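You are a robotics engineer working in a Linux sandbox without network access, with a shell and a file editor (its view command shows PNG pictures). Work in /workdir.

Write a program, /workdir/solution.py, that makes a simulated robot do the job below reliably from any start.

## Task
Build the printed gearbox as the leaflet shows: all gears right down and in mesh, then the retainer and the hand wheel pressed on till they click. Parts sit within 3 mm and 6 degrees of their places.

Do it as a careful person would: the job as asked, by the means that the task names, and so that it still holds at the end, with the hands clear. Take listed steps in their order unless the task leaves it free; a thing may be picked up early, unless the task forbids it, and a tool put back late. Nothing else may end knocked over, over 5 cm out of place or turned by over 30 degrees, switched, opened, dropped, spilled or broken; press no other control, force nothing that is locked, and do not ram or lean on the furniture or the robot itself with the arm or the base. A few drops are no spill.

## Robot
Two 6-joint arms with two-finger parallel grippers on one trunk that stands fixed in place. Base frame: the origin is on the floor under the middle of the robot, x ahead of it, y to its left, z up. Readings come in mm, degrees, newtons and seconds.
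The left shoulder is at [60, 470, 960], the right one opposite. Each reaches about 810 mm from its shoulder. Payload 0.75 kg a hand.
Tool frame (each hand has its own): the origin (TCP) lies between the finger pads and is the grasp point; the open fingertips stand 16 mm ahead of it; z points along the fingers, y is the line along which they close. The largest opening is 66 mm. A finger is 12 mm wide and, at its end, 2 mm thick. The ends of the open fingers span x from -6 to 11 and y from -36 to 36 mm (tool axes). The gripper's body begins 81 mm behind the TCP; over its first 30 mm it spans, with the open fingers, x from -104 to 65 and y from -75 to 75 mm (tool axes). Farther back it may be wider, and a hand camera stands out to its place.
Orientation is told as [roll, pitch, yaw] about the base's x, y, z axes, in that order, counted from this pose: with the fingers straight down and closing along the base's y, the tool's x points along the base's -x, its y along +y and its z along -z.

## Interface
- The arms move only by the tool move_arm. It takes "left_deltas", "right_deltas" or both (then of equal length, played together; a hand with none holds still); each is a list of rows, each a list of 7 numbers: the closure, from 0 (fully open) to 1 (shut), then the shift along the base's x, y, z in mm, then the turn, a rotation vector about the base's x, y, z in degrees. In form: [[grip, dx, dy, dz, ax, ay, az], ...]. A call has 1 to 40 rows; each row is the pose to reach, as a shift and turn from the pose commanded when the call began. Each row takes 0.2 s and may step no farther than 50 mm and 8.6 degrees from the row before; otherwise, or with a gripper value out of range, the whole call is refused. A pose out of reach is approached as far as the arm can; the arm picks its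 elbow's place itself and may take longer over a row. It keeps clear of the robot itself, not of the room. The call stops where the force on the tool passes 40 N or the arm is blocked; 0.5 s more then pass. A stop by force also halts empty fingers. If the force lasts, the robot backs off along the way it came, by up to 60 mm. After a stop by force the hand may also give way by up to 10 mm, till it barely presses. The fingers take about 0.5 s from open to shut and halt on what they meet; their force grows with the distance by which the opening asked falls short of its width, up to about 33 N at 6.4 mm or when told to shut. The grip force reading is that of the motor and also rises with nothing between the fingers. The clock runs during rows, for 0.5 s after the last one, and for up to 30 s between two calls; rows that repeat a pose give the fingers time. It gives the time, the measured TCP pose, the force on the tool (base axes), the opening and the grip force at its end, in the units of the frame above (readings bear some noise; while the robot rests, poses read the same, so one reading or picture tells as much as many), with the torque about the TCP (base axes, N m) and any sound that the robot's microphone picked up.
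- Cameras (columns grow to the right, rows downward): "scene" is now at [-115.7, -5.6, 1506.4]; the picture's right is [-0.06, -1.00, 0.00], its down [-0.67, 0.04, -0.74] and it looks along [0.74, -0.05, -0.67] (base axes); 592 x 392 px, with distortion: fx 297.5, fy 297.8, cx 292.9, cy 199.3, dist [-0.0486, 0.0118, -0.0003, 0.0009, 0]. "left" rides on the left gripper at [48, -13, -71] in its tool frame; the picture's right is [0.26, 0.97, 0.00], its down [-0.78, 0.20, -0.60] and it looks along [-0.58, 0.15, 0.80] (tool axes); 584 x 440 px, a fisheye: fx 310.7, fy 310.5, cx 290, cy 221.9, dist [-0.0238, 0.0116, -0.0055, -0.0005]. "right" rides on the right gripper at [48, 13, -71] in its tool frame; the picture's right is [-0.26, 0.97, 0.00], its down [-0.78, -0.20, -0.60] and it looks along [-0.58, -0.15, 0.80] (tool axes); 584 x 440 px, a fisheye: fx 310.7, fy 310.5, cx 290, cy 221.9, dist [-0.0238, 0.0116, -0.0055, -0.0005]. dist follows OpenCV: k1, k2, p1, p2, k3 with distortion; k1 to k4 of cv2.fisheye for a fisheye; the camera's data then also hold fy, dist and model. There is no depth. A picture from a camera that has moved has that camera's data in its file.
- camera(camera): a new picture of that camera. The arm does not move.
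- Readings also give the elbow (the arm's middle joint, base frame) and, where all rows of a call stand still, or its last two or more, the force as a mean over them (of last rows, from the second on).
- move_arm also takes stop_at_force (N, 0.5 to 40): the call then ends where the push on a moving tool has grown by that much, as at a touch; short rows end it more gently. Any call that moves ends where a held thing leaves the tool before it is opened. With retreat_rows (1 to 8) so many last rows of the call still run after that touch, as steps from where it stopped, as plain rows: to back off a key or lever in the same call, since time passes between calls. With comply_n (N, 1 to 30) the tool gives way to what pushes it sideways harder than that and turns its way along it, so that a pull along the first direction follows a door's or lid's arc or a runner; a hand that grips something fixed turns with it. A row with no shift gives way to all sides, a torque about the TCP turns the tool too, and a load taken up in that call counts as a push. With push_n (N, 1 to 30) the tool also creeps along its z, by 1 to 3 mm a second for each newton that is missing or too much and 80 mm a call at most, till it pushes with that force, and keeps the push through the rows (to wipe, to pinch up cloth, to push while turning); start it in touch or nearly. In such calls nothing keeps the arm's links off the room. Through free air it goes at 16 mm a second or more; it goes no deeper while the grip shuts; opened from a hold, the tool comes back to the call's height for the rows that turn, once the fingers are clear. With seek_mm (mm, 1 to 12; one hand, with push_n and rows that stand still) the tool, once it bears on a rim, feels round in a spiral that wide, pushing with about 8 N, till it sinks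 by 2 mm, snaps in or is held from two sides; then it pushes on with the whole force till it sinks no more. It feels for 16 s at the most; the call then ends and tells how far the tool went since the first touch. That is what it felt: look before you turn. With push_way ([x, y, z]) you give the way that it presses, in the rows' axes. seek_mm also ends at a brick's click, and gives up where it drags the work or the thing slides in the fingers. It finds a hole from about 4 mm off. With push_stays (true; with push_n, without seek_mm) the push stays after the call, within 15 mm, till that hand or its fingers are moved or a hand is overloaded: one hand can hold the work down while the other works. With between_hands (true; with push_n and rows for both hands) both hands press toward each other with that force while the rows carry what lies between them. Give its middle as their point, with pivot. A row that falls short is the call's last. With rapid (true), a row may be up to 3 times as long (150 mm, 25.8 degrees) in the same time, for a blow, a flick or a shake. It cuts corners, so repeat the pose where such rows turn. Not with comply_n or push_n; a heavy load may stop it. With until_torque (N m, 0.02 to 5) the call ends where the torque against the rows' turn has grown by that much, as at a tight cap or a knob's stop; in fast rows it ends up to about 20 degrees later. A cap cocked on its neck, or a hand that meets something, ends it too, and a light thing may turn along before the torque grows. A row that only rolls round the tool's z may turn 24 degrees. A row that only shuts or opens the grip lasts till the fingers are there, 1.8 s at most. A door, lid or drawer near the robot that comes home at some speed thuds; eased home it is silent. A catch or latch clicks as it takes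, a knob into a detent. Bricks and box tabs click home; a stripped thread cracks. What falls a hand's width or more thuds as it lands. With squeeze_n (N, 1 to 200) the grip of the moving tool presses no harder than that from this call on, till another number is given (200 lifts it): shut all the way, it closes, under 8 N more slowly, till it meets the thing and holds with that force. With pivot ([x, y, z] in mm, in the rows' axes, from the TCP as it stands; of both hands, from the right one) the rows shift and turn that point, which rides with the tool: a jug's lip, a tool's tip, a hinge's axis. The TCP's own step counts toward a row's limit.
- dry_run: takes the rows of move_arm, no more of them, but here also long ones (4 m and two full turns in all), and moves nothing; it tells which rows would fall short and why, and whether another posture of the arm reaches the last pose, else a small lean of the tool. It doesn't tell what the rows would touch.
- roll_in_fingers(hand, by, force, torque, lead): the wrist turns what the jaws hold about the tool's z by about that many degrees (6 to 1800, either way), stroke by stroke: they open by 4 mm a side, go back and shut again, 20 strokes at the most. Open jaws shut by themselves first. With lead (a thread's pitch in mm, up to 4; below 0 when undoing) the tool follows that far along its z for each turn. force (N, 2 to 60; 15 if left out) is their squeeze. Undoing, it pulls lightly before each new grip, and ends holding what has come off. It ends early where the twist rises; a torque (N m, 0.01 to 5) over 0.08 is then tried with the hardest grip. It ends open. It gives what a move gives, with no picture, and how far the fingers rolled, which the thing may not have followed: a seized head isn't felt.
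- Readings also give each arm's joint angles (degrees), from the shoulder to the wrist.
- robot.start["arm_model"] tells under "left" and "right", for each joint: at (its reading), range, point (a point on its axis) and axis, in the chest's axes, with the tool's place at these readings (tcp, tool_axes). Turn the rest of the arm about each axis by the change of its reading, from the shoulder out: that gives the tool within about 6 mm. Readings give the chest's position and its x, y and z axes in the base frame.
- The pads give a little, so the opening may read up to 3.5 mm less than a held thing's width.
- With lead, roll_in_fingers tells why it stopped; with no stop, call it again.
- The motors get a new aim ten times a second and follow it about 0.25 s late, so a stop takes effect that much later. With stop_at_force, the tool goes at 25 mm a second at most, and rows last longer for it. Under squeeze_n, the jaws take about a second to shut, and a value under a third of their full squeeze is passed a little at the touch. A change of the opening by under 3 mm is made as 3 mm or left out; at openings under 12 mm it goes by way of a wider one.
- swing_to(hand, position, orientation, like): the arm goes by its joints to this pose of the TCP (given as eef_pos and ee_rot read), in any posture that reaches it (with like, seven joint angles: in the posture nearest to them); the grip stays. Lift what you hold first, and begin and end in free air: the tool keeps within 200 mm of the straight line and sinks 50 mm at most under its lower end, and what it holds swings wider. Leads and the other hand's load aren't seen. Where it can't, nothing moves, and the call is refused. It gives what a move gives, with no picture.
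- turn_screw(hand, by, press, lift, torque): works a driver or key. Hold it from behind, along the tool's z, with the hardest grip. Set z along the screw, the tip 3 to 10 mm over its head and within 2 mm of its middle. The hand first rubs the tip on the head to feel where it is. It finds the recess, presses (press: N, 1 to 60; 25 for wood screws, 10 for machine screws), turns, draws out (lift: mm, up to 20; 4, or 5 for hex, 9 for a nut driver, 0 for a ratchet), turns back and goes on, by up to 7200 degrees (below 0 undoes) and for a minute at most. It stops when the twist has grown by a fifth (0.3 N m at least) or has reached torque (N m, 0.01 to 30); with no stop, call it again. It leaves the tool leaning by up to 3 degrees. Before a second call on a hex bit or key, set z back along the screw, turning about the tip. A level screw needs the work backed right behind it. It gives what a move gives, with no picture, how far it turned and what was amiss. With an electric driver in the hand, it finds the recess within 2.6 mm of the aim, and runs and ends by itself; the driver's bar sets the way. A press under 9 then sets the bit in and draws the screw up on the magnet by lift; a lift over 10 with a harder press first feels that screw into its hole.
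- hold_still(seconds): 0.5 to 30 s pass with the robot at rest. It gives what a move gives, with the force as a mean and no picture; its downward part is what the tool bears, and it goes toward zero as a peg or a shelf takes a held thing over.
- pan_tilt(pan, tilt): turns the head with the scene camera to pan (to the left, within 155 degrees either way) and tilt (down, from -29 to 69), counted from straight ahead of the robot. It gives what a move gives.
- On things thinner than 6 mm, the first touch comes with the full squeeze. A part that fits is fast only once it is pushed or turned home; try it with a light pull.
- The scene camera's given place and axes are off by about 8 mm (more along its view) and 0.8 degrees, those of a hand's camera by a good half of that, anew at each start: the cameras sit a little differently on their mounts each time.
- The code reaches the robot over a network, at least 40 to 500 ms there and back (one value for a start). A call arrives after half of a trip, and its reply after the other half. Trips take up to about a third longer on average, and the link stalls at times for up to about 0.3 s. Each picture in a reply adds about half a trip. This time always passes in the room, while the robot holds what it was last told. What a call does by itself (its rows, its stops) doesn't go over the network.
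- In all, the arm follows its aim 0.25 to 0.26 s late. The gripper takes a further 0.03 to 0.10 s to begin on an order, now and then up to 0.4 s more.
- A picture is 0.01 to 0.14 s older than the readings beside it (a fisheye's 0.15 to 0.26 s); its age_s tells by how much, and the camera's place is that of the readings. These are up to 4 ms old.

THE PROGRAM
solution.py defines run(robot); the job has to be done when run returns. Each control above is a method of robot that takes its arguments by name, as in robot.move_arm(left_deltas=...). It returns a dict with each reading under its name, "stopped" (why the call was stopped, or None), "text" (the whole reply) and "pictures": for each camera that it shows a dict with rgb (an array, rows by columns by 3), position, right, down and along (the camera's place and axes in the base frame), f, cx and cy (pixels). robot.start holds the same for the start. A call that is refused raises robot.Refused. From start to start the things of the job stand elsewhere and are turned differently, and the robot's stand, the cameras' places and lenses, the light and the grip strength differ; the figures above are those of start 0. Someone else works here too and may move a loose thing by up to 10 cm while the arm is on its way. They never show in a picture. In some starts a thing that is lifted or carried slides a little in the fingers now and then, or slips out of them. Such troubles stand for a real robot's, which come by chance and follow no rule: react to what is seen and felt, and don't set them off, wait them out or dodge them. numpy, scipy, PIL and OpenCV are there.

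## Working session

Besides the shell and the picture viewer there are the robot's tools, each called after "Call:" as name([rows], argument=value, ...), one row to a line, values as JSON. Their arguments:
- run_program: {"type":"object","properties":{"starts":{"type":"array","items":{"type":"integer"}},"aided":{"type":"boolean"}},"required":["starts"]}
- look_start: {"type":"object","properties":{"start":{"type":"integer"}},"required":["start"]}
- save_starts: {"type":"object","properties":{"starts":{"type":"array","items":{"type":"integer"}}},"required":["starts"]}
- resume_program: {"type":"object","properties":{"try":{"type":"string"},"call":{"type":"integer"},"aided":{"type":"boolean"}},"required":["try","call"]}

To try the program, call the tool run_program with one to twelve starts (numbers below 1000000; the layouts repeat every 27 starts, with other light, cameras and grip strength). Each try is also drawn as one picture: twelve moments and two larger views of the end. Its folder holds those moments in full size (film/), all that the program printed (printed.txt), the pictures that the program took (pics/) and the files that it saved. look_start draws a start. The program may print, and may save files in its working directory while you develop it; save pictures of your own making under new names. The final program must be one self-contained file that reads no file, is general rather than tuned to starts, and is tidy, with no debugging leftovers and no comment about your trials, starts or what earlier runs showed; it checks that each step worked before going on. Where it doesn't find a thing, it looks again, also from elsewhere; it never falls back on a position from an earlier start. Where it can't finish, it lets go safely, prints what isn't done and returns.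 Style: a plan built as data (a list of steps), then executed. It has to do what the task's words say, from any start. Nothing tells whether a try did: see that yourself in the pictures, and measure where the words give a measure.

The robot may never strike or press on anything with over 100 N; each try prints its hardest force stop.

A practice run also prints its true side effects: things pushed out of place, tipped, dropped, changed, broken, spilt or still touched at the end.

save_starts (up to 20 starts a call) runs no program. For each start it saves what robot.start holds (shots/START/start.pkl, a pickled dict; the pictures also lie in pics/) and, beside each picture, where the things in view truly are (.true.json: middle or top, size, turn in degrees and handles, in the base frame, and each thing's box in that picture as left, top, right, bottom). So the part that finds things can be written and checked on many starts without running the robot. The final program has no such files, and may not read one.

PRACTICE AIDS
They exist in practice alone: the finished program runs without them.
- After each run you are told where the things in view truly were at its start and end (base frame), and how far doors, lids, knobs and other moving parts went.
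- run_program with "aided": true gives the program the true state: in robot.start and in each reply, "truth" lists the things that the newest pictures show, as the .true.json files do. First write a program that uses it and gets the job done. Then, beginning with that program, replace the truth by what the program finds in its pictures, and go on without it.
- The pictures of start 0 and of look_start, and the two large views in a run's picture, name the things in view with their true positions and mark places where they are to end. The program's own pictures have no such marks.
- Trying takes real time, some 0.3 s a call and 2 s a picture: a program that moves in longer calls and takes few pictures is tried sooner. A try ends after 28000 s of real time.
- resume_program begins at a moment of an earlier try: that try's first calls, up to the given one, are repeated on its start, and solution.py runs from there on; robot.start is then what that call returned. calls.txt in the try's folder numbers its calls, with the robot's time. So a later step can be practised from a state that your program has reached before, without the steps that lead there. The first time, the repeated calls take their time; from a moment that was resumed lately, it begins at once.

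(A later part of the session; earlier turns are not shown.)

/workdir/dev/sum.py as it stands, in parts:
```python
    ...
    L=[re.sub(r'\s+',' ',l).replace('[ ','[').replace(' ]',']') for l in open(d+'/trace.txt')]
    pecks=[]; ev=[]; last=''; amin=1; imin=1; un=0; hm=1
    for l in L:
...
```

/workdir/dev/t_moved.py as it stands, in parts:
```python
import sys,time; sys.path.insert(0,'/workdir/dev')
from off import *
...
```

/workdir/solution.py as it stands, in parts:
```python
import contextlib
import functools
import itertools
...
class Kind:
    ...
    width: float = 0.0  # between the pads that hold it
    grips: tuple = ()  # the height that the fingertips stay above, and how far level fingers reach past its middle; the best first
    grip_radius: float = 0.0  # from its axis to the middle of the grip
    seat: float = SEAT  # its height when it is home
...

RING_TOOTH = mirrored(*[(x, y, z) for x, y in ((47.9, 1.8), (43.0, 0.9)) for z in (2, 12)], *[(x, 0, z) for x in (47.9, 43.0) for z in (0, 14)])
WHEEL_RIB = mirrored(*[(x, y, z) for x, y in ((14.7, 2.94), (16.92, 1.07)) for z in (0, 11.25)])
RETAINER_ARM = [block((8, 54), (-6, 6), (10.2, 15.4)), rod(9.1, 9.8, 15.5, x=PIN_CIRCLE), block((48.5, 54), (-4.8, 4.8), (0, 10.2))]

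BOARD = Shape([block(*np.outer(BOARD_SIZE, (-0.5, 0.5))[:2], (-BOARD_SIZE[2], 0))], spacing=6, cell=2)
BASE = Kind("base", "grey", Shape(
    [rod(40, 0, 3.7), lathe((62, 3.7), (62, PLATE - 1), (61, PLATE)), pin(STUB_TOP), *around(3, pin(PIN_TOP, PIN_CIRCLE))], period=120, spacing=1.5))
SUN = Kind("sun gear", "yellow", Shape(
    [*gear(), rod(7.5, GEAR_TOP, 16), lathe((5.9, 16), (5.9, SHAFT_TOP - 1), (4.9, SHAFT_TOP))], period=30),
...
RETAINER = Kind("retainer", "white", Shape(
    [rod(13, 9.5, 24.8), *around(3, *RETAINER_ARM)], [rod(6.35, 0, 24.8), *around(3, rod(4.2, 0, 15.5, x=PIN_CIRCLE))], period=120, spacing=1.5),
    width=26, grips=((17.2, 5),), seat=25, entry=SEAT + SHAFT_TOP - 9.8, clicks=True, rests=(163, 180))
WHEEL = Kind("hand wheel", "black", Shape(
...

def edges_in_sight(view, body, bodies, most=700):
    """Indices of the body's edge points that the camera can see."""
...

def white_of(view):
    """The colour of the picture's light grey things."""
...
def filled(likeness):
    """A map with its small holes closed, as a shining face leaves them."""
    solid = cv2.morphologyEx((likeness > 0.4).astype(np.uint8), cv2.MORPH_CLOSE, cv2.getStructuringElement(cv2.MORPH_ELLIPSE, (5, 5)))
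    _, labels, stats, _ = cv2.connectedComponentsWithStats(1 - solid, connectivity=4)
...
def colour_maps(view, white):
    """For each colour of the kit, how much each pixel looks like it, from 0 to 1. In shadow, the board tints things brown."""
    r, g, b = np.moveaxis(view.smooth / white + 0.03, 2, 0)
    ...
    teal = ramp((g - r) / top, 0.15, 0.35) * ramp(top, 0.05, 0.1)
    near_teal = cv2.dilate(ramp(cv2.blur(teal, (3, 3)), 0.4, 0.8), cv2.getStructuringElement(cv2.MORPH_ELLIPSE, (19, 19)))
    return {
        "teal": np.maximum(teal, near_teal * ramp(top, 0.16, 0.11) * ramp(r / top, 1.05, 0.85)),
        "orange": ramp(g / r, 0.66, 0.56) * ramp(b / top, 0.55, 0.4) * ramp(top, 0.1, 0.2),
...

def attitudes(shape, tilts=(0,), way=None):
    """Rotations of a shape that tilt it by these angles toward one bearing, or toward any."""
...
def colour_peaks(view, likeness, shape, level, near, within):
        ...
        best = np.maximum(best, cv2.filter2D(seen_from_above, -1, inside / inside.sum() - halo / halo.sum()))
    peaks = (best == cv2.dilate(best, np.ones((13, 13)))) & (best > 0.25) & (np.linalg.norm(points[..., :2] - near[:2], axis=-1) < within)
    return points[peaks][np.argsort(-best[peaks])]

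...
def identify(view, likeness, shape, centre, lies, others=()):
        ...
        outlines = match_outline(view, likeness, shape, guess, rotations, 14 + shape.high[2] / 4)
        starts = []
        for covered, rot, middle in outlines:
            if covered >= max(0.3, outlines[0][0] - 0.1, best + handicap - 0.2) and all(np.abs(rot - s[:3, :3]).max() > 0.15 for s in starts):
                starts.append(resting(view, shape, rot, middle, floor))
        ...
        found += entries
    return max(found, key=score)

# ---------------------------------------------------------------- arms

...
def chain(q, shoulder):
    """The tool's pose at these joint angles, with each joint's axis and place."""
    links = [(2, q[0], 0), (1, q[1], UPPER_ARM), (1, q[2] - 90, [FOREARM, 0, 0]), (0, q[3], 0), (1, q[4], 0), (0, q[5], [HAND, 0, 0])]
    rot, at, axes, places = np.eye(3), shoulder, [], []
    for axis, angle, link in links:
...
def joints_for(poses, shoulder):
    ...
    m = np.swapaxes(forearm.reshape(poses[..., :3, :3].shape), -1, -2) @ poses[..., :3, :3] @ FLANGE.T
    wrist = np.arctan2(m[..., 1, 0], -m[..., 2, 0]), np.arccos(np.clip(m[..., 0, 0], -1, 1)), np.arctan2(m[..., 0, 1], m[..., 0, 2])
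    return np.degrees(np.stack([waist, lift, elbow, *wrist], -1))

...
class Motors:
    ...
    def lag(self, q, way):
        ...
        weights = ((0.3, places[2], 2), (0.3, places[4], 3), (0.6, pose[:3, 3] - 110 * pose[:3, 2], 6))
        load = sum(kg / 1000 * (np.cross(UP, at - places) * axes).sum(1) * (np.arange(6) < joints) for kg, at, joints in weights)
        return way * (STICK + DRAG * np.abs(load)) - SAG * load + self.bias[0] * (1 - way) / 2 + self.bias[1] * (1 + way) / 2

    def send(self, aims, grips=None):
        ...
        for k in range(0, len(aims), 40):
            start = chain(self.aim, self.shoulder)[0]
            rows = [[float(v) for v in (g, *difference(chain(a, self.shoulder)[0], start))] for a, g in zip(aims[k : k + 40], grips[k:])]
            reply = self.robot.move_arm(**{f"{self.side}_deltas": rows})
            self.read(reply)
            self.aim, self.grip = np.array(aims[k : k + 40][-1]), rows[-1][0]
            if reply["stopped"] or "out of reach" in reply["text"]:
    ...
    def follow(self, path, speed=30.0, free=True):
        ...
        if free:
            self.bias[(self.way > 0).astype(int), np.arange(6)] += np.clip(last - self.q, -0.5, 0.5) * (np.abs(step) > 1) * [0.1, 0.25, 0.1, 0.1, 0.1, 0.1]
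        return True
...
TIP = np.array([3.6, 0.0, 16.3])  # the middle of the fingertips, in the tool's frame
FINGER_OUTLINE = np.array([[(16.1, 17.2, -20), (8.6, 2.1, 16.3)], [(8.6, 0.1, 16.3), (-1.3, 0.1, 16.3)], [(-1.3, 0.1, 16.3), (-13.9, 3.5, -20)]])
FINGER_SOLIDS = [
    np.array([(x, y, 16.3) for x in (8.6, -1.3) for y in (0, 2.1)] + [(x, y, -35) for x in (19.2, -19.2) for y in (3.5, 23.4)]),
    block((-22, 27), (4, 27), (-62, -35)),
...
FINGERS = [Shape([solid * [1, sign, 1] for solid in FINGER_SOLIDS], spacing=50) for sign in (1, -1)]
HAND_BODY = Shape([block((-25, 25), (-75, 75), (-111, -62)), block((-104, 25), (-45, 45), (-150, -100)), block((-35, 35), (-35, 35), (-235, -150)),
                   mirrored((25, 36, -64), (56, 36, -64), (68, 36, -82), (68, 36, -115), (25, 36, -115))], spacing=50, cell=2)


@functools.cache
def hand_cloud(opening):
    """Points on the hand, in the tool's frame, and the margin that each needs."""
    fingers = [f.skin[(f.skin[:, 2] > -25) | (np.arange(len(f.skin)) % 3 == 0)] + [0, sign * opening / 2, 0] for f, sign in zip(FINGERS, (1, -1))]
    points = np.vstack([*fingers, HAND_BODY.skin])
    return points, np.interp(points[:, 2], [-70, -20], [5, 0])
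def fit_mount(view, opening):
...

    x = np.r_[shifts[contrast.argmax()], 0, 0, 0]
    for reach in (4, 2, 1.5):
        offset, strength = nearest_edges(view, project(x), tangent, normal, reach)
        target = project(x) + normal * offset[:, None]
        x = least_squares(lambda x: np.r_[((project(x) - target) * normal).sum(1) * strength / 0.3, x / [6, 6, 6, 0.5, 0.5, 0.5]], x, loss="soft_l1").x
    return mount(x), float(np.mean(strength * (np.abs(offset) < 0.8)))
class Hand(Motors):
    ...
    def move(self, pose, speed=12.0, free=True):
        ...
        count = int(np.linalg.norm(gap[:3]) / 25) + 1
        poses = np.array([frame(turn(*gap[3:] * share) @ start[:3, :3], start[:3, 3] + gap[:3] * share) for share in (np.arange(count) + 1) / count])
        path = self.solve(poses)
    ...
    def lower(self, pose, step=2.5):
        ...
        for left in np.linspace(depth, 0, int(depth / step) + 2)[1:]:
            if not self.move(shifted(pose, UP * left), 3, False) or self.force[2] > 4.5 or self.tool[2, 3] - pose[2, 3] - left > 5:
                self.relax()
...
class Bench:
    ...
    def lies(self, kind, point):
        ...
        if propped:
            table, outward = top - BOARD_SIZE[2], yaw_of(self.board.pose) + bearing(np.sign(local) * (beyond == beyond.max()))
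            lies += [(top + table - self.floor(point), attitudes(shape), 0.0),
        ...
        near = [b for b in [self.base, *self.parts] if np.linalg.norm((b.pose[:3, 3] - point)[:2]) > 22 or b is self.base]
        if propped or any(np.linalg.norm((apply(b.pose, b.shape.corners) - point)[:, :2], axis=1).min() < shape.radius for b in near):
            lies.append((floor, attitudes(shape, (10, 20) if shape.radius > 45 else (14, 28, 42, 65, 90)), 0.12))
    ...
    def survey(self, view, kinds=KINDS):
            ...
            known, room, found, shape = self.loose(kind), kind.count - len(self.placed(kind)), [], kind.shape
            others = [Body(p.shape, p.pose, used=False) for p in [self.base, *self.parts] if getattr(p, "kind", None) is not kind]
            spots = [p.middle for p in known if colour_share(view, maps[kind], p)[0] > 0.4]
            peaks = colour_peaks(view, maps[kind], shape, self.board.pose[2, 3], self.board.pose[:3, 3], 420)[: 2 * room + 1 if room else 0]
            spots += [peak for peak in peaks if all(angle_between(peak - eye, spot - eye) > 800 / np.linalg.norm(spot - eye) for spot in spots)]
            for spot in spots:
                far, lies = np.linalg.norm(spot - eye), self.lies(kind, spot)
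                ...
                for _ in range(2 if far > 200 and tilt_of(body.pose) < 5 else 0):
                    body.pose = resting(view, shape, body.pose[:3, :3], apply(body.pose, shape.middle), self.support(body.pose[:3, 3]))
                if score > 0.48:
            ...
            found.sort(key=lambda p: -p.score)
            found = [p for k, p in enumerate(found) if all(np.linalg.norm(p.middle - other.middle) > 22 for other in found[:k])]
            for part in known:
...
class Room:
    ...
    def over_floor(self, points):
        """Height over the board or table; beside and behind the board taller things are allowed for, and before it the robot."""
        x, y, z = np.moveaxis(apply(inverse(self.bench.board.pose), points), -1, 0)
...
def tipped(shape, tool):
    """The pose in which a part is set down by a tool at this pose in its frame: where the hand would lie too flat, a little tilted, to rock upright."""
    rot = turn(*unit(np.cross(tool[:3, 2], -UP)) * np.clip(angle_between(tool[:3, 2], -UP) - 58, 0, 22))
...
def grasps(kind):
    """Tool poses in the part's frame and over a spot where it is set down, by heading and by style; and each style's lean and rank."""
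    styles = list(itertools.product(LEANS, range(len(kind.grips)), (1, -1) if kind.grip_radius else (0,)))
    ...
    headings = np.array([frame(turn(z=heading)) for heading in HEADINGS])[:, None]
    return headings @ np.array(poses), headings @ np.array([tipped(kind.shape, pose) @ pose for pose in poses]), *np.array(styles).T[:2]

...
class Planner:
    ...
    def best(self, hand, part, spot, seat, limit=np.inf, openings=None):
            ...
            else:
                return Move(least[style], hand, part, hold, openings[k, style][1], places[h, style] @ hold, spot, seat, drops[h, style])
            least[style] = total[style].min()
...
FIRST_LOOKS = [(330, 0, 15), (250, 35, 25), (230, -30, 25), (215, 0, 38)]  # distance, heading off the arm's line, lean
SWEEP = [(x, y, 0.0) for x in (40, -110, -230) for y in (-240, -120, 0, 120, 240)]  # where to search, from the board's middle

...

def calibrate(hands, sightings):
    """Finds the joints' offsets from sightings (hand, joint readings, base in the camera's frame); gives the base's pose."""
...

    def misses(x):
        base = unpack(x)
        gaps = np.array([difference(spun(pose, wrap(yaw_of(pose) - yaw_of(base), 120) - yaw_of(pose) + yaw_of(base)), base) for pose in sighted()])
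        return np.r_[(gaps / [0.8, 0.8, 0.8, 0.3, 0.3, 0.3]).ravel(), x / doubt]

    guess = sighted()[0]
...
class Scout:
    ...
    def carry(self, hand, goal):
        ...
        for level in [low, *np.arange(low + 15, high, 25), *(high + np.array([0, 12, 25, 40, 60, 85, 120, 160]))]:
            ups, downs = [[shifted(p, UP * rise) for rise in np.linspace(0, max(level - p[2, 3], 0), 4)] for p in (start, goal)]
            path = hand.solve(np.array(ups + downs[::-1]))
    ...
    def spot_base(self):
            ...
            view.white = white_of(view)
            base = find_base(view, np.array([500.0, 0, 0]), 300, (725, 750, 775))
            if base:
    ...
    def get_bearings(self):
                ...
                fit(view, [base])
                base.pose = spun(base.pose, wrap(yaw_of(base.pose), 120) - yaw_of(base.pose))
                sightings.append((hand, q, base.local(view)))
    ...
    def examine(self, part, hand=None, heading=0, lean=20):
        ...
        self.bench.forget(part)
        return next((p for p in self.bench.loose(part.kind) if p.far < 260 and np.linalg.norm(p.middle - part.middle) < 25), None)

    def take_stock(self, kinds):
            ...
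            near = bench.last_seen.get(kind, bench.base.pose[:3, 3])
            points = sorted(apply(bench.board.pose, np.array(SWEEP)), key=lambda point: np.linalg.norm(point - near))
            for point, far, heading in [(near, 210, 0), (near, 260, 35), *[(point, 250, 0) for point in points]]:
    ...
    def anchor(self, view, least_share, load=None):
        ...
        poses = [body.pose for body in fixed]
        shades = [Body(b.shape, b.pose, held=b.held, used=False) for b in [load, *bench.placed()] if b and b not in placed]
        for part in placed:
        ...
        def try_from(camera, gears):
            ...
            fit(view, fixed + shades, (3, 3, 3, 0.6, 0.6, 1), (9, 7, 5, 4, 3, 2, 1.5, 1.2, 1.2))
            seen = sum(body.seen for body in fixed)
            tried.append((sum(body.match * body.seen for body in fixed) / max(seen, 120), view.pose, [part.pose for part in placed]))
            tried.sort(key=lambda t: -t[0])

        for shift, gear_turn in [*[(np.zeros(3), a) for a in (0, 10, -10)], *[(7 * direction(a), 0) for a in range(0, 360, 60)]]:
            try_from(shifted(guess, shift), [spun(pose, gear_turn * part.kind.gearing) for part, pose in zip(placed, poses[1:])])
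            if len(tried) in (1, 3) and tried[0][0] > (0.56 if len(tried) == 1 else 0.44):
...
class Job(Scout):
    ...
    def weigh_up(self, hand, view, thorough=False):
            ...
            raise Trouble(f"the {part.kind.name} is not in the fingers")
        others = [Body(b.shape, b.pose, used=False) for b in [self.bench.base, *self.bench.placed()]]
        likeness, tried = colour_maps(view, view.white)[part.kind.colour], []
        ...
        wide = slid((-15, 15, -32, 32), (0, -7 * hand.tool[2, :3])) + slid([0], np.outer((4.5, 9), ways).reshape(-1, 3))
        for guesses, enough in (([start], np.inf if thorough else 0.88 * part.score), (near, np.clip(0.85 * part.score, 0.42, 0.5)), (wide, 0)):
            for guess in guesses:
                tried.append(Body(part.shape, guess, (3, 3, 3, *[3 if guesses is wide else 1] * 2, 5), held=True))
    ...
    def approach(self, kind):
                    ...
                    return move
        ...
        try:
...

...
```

```bash
cd /workdir; cat > dev/tidy.py <<'E'
import sys; sys.path.insert(0,'/workdir/dev')
from ed import *
A,C,D,E,F,G,H=['src/'+n+'.py' for n in 'a_geom c_kit d_view e_find f_arm g_bench h_job'.split()]
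sub(A,'import contextlib\n','''"""Builds the printed gearbox: sun gear, three planets, ring gear, retainer, hand wheel.

The parts are found by their colours, and measured by fitting models of their edges to the hands' pictures. The arms
are soft, so each part is steered to its place by sight, relative to the base, and lowered by feel. PLAN, at the end,
lists the steps.
"""

import contextlib
''')
sub(C,"    grips: tuple = ()  # the height that the fingertips stay above, and how far level fingers reach past its middle; the best first\n",
"    grips: tuple = ()  # best first: the height that the fingertips stay above, how far level fingers reach past its middle\n")
sub(C,"RING_TOOTH = mirrored(*[(x, y, z) for x, y in ((47.9, 1.8), (43.0, 0.9)) for z in (2, 12)], *[(x, 0, z) for x in (47.9, 43.0) for z in (0, 14)])",
"RING_TOOTH = mirrored(*[(x, y, z) for x, y in ((47.9, 1.8), (43.0, 0.9)) for z in (2, 12)],\n                      *[(x, 0, z) for x in (47.9, 43.0) for z in (0, 14)])")
sub(C,"x=PIN_CIRCLE), block((48.5, 54)","x=PIN_CIRCLE),\n                block((48.5, 54)")
sub(C,"pin(PIN_TOP, PIN_CIRCLE))], period=120","pin(PIN_TOP, PIN_CIRCLE))],\n    period=120")
sub(C,"x=PIN_CIRCLE))], period=120","x=PIN_CIRCLE))],\n    period=120")
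sub(E,"    solid = cv2.morphologyEx((likeness > 0.4).astype(np.uint8), cv2.MORPH_CLOSE, cv2.getStructuringElement(cv2.MORPH_ELLIPSE, (5, 5)))",
"    solid = cv2.morphologyEx((likeness > 0.4).astype(np.uint8), cv2.MORPH_CLOSE, disc(5))")
sub(E,"cv2.getStructuringElement(cv2.MORPH_ELLIPSE, (19, 19))","disc(19)")
sub(E,"def white_of(view):","def disc(size):\n    return cv2.getStructuringElement(cv2.MORPH_ELLIPSE, (size, size))\n\n\ndef white_of(view):")
sub(E,'"""For each colour of the kit, how much each pixel looks like it, from 0 to 1. In shadow, the board tints things brown."""','"""For each colour of the kit, how much each pixel looks like it, from 0 to 1; shadows may be tinted brown."""')
between(E,'    return {\n        "teal"','def attitudes','''    dark = np.maximum(ramp(top, 0.33, 0.22), plain * ramp(top, 0.62, 0.5))
    little_blue = ramp((b - 0.03) / g / np.clip(top, 0.4, 1.2), 0.45, 0.25)
    much_blue = ramp(b / r - 0.38 * np.minimum(top, 1.35), 0.3, 0.42)
    return {
        "teal": np.maximum(teal, near_teal * ramp(top, 0.16, 0.11) * ramp(r / top, 1.05, 0.85)),
        "orange": ramp(g / r, 0.66, 0.56) * ramp(b / top, 0.55, 0.4) * ramp(top, 0.1, 0.2),
        "yellow": little_blue * ramp(g / r, 0.53, 0.61) * ramp(g / r, 1.15, 1.0) * ramp(top, 0.08, 0.16),
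        "black": filled(dark * ramp((g - r) / top, 0.3, 0.15) * (1 - near_teal)),
        "white": much_blue * ramp(r / top, 0.72, 0.82) * ramp(g / r, 0.62, 0.72) * ramp(top, 0.16, 0.3),
        "grey": plain * ramp(top, 0.25, 0.4),
    }


''')
sub(E,"(best > 0.25) & (np.linalg.norm(points[..., :2] - near[:2], axis=-1) < within)","(best > 0.25)\n    peaks &= np.linalg.norm(points[..., :2] - near[:2], axis=-1) < within")
sub(E,"        starts = []\n","        starts, least = [], max(0.3, outlines[0][0] - 0.1, best + handicap - 0.2)\n")
sub(E,"if covered >= max(0.3, outlines[0][0] - 0.1, best + handicap - 0.2) and","if covered >= least and")
sub(E,"    return max(found, key=score)\n","    return max(found, key=score)\n\n")
sub(F,"[FOREARM, 0, 0]), (0, q[3], 0)","[FOREARM, 0, 0]),\n             (0, q[3], 0)")
sub(F,"    wrist = np.arctan2(m[..., 1, 0], -m[..., 2, 0]), np.arccos(np.clip(m[..., 0, 0], -1, 1)), np.arctan2(m[..., 0, 1], m[..., 0, 2])\n    return np.degrees(np.stack([waist, lift, elbow, *wrist], -1))",
"    roll, pitch = np.arctan2(m[..., 1, 0], -m[..., 2, 0]), np.arccos(np.clip(m[..., 0, 0], -1, 1))\n    return np.degrees(np.stack([waist, lift, elbow, roll, pitch, np.arctan2(m[..., 0, 1], m[..., 0, 2])], -1))")
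sub(F,"(np.arange(6) < joints) for kg, at, joints in weights)","(np.arange(6) < joints)\n                   for kg, at, joints in weights)")
sub(F,"            start = chain(self.aim, self.shoulder)[0]\n","            start, batch = chain(self.aim, self.shoulder)[0], aims[k : k + 40]\n")
sub(F,"start))] for a, g in zip(aims[k : k + 40], grips[k:])]","start))] for a, g in zip(batch, grips[k:])]")
sub(F,"np.array(aims[k : k + 40][-1])","np.array(batch[-1])")
sub(F,"            self.bias[(self.way > 0).astype(int), np.arange(6)] += np.clip(last - self.q, -0.5, 0.5) * (np.abs(step) > 1) * [0.1, 0.25, 0.1, 0.1, 0.1, 0.1]",
"            short = np.clip(last - self.q, -0.5, 0.5) * (np.abs(step) > 1)\n            self.bias[(self.way > 0).astype(int), np.arange(6)] += short * [0.1, 0.25, 0.1, 0.1, 0.1, 0.1]")
sub(F,"(8.6, 2.1, 16.3)], [(8.6, 0.1, 16.3), (-1.3, 0.1, 16.3)], [","(8.6, 2.1, 16.3)],\n                           [(8.6, 0.1, 16.3), (-1.3, 0.1, 16.3)],\n                           [")
sub(F,"    np.array([(x, y, 16.3) for x in (8.6, -1.3) for y in (0, 2.1)] + [(x, y, -35) for x in (19.2, -19.2) for y in (3.5, 23.4)]),",
"    np.vstack([block((8.6, -1.3), (0, 2.1), [16.3]), block((19.2, -19.2), (3.5, 23.4), [-35])]),")
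between(F,"HAND_BODY = ","@functools.cache",'''HAND_BODY = Shape([
    block((-25, 25), (-75, 75), (-111, -62)),
    block((-104, 25), (-45, 45), (-150, -100)),
    block((-35, 35), (-35, 35), (-235, -150)),
    mirrored((25, 36, -64), (56, 36, -64), (68, 36, -82), (68, 36, -115), (25, 36, -115)),
], spacing=50, cell=2)


''')
sub(F,"+ [0, sign * opening / 2, 0] for f, sign in zip(FINGERS, (1, -1))]","+ [0, sign * opening / 2, 0]\n               for f, sign in zip(FINGERS, (1, -1))]")
sub(F,"    x = np.r_[shifts[contrast.argmax()], 0, 0, 0]\n","    def misses(x):\n        return np.r_[((project(x) - target) * normal).sum(1) * strength / 0.3, x / [6, 6, 6, 0.5, 0.5, 0.5]]\n\n    x = np.r_[shifts[contrast.argmax()], 0, 0, 0]\n")
sub(F,"lambda x: np.r_[((project(x) - target) * normal).sum(1) * strength / 0.3, x / [6, 6, 6, 0.5, 0.5, 0.5]], x,","misses, x,")
sub(F,"        poses = np.array([frame(turn(*gap[3:] * share) @ start[:3, :3], start[:3, 3] + gap[:3] * share) for share in (np.arange(count) + 1) / count])",
"        steps = np.outer((np.arange(count) + 1) / count, gap)\n        poses = np.array([frame(turn(*step[3:]) @ start[:3, :3], start[:3, 3] + step[:3]) for step in steps])")
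sub(F,"            if not self.move(shifted(pose, UP * left), 3, False) or self.force[2] > 4.5","            moved = self.move(shifted(pose, UP * left), 3, False)\n            if not moved or self.force[2] > 4.5")
sub(G,"            table, outward = top - BOARD_SIZE[2], yaw_of(","            table = top - BOARD_SIZE[2]\n            outward = yaw_of(")
sub(G,"        if propped or any(np.linalg.norm((apply(b.pose, b.shape.corners) - point)[:, :2], axis=1).min() < shape.radius for b in near):",
"        nearest = min(np.linalg.norm((apply(b.pose, b.shape.corners) - point)[:, :2], axis=1).min() for b in near)\n        if propped or nearest < shape.radius:")
sub(G,'others = [Body(p.shape, p.pose, used=False) for p in [self.base, *self.parts] if getattr(p, "kind", None) is not kind]','others = screens(self.base, *[p for p in self.parts if p.kind is not kind])')
sub(G,"self.board.pose[:3, 3], 420)[: 2 * room + 1 if room else 0]\n            spots += [peak for peak in peaks if all(","self.board.pose[:3, 3], 420)\n            spots += [peak for peak in peaks[: 2 * room + 1 if room else 0]\n                      if all(")
sub(G,"                    body.pose = resting(view, shape, body.pose[:3, :3], apply(body.pose, shape.middle), self.support(body.pose[:3, 3]))",
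"                    floor = self.support(body.pose[:3, 3])\n                    body.pose = resting(view, shape, body.pose[:3, :3], apply(body.pose, shape.middle), floor)")
sub(G,"np.linalg.norm(p.middle - other.middle) > 22 for other in found[:k])]","np.linalg.norm(p.middle - q.middle) > 22 for q in found[:k])]")
sub(G,'"""Height over the board or table; beside and behind the board taller things are allowed for, and before it the robot."""','"""Height over the board or table; taller things are allowed for around the board, and the robot before it."""')
sub(G,'"""The pose in which a part is set down by a tool at this pose in its frame: where the hand would lie too flat, a little tilted, to rock upright."""',
'"""The pose in which a part is set down by a tool at this pose in its frame.\n\n    Where the hand would lie too flat, the part is let go a little tilted, to rock upright.\n    """')
sub(G,'"""Tool poses in the part\'s frame and over a spot where it is set down, by heading and by style; and each style\'s lean and rank."""',
'"""Tool poses by heading and style, in the part\'s frame and where it is set down; and each style\'s lean and rank."""')
sub(G,"    return headings @ np.array(poses), headings @ np.array([tipped(kind.shape, pose) @ pose for pose in poses]), *np",
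"    set_downs = [tipped(kind.shape, pose) @ pose for pose in poses]\n    return headings @ np.array(poses), headings @ np.array(set_downs), *np")
sub(G,"                return Move(least[style], hand, part, hold, openings[k, style][1], places[h, style] @ hold, spot","                goal = places[h, style] @ hold\n                return Move(least[style], hand, part, hold, openings[k, style][1], goal, spot")
sub(D,"def edges_in_sight(",'def screens(*bodies):\n    """Copies of bodies that take no part in a fit, and only hide what lies behind them."""\n    return [Body(body.shape, body.pose, held=body.held, used=False) for body in bodies]\n\n\ndef edges_in_sight(')
sub(H,"SWEEP = [(x, y, 0.0) for x in (40, -110, -230) for y in (-240, -120, 0, 120, 240)]  # where to search, from the board's middle",
"SWEEP = block((40, -110, -230), (-240, -120, 0, 120, 240), [0])  # where to search, from the board's middle\nWORKSPACE, WORKSPACE_RADIUS = np.array([500.0, 0, 0]), 300  # what both arms reach\nTABLE_HEIGHTS = (725, 750, 775)")
sub(H,"np.array(SWEEP)","SWEEP")
sub(H,"np.array([500.0, 0, 0]), 300, (725, 750, 775))","WORKSPACE, WORKSPACE_RADIUS, TABLE_HEIGHTS)")
sub(H,"        gaps = np.array([difference(spun(pose, wrap(yaw_of(pose) - yaw_of(base), 120) - yaw_of(pose) + yaw_of(base)), base) for pose in sighted()])",
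"        gaps = np.array([difference(headed(pose, yaw_of(base)), base) for pose in sighted()])")
sub(H,"base.pose = spun(base.pose, wrap(yaw_of(base.pose), 120) - yaw_of(base.pose))","base.pose = headed(base.pose, 0)")
sub(H,"def calibrate(",'def headed(pose, yaw):\n    """Of the three poses of the base that look alike, the one nearest to this yaw."""\n    amiss = yaw_of(pose) - yaw\n    return spun(pose, wrap(amiss, BASE.shape.period) - amiss)\n\n\ndef calibrate(')
sub(H,"            ups, downs = [[shifted(p, UP * rise) for rise in np.linspace(0, max(level - p[2, 3], 0), 4)] for p in (start, goal)]",
"            ups, downs = [[shifted(p, UP * z) for z in np.linspace(0, max(level - p[2, 3], 0), 4)] for p in (start, goal)]")
sub(H,"        return next((p for p in self.bench.loose(part.kind) if p.far < 260 and np.linalg.norm(p.middle - part.middle) < 25), None)",
"        fresh = [p for p in self.bench.loose(part.kind) if p.far < 260]\n        return next((p for p in fresh if np.linalg.norm(p.middle - part.middle) < 25), None)")
sub(H,"shades = [Body(b.shape, b.pose, held=b.held, used=False) for b in [load, *bench.placed()] if b and b not in placed]","shades = screens(*[body for body in [load, *bench.placed()] if body and body not in placed])")
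sub(H,"            seen = sum(body.seen for body in fixed)\n            tried.append((sum(body.match * body.seen for body in fixed) / max(seen, 120), view.pose",
"            matched, seen = sum(body.match * body.seen for body in fixed), sum(body.seen for body in fixed)\n            tried.append((matched / max(seen, 120), view.pose")
sub(H,"        for shift, gear_turn in [*[(np.zeros(3), a) for a in (0, 10, -10)], *[(7 * direction(a), 0) for a in range(0, 360, 60)]]:\n            try_from(shifted(guess, shift), [spun(pose, gear_turn * part.kind.gearing) for part, pose in zip(placed, poses[1:])])",
"        guesses = [(np.zeros(3), a) for a in (0, 10, -10)] + [(7 * direction(a), 0) for a in range(0, 360, 60)]\n        for shift, gear_turn in guesses:\n            gears = [spun(pose, gear_turn * part.kind.gearing) for part, pose in zip(placed, poses[1:])]\n            try_from(shifted(guess, shift), gears)")
sub(H,"others = [Body(b.shape, b.pose, used=False) for b in [self.bench.base, *self.bench.placed()]]","others = screens(self.bench.base, *self.bench.placed())")
sub(H,"others = [Body(b.shape, b.pose, used=False) for b in [self.bench.base, *self.bench.parts] if b is not part]","others = screens(self.bench.base, *[p for p in self.bench.parts if p is not part])")
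sub(H,"others, tried = [Body(b.shape, b.pose, used=False) for b in [bench.base, *bench.placed()]], []","others, tried = screens(bench.base, *bench.placed()), []")
sub(H,"        for guesses, enough in (([start], np.inf if thorough else 0.88 * part.score), (near, np.clip(0.85 * part.score, 0.42, 0.5)), (wide, 0)):\n",
"        unmoved = np.inf if thorough else 0.88 * part.score\n        for guesses, enough in (([start], unmoved), (near, np.clip(0.85 * part.score, 0.42, 0.5)), (wide, 0)):\n")
sub(H,"                fit(view, [tried[-1], *others], None, (4, 3, 2, 1.5, 1.2, 1.2) if guess is start else (10, 8, 6, 4, 3, 2, 1.5, 1.2))",
"                reaches = (4, 3, 2, 1.5, 1.2, 1.2) if guess is start else (10, 8, 6, 4, 3, 2, 1.5, 1.2)\n                fit(view, [tried[-1], *others], None, reaches)")
sub(H,"-110, 110) + attempt * self.luck.uniform(-12, 12)\n            fresh, looker = self.examine(move.part, hand, heading, 28), hand","-110, 110)\n            fresh, looker = self.examine(move.part, hand, heading + attempt * self.luck.uniform(-12, 12), 28), hand")
sub(H,"        for shift in (np.zeros(3), *[4 * direction(a) for a in range(0, 360, 90)]):\n            tried.append(Body(part.shape, shifted(part.pose, shift), (3, 3, 3, *[0.5 if tilt_of(part.pose) < 4 else 4] * 2, 4)))",
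"        rocking = 0.5 if tilt_of(part.pose) < 4 else 4\n        for shift in (np.zeros(3), *[4 * direction(a) for a in range(0, 360, 90)]):\n            tried.append(Body(part.shape, shifted(part.pose, shift), (3, 3, 3, rocking, rocking, 4)))")
between(H,"        released, phase = part.pose, bench.phase(kind)","        try:\n            view = self.view_of_work()","""        yaw, phase = yaw_of(part.pose), bench.phase(kind)
        yaw += 0 if phase is None else wrap(phase - yaw, kind.shape.period)
        part.pose, part.seat, part.used = frame(turn(z=yaw), apply(bench.base.pose, seat)), seat, False
""")
sub(H,"            tried.append(Body(kind.shape, spun(shifted(home, UP * height), spin * kind.shape.period / 3), (0.3, 0.3, 4, 1, 1, 4)))",
"            guess = spun(shifted(home, UP * height), spin * kind.shape.period / 3)\n            tried.append(Body(kind.shape, guess, (0.3, 0.3, 4, 1, 1, 4)))")
sub(H,"        there, down = best.match > 0.28 and share > 0.55, abs(","        there = best.match > 0.28 and share > 0.55\n        down = abs(")
between(H,"def run(robot):",None,'''def run(robot):
    job = Job(robot)
    for number, (_, action, arguments) in enumerate(PLAN):
        try:
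            action(job, *arguments)
        except Exception as trouble:
            undone = [name for name, _, _ in PLAN[number:]]
            with contextlib.suppress(Exception):
                job.recover()
                job.park()
                undone.pop()
            print(f"Stopped: {trouble}. Not done: {'; '.join(undone) or 'nothing'}.")
            return
    print("The gearbox is built.")
''')
E
python3 dev/tidy.py && ./mk.sh final && python3 -c "
import solution as s; print('ok')
L=open('solution.py').read().split('\n'); print(len(L),[ (i+1,len(l)) for i,l in enumerate(L) if len(l)>125])"; grep -n -B3 -A1 "^# -----" solution.py | cut -c1-70 | head -80
```

```text
ok
1910 [(685, 126)]
17-from scipy.spatial import ConvexHull, cKDTree
18-from scipy.spatial.transform import Rotation
19-
20:# ---------------------------------------------------------------- 
21-
--
90-    return turn(*unit(np.cross(a, b)) * angle_between(a, b))
91-
92-
93:# ---------------------------------------------------------------- 
94-
--
200-        return hit
201-
202-
203:# ----------------------------------------------------------------
204-
--
265-KINDS = [SUN, PLANET, RING, RETAINER, WHEEL]
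266-
267-
268:# ----------------------------------------------------------------
269-
--
428-            thing.pose = thing.pose @ twist(step[column[id(thing)]
429-
430-
431:# ----------------------------------------------------------------
432-
--
568-    return max(found, key=score)
569-
570-
571:# ----------------------------------------------------------------
572-
--
746-        return self.send([self.aim] * (rows + 2), np.r_[grips, gri
747-
748-
749:# ----------------------------------------------------------------
750-
--
891-        return self.follow([self.q + change], speed, free)
892-
893-
894:# ----------------------------------------------------------------
895-
--
1082-        return min((self.over_floor(points) - margins).min(), thi
1083-
1084-
1085:# ---------------------------------------------------------------
1086-
--
1311-        return None
1312-
1313-
1314:# ---------------------------------------------------------------
1315-
--
1566-        raise Trouble("the base is not to be seen")
1567-
1568-
1569:# ---------------------------------------------------------------
1570-
--
1878-            self.carry(hand, PARK[hand.side])
1879-
1880-
1881:# ---------------------------------------------------------------
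1882-
```

```bash
cd /workdir; ./mk.sh; python3 -c "import ast;ast.parse(open('solution.py').read())"; sed -i "s/pecks=\[\]; ev/pecks=[''] if 'resume' in os.environ else []; ev/" dev/sum.py
```

```text
(no output)
```

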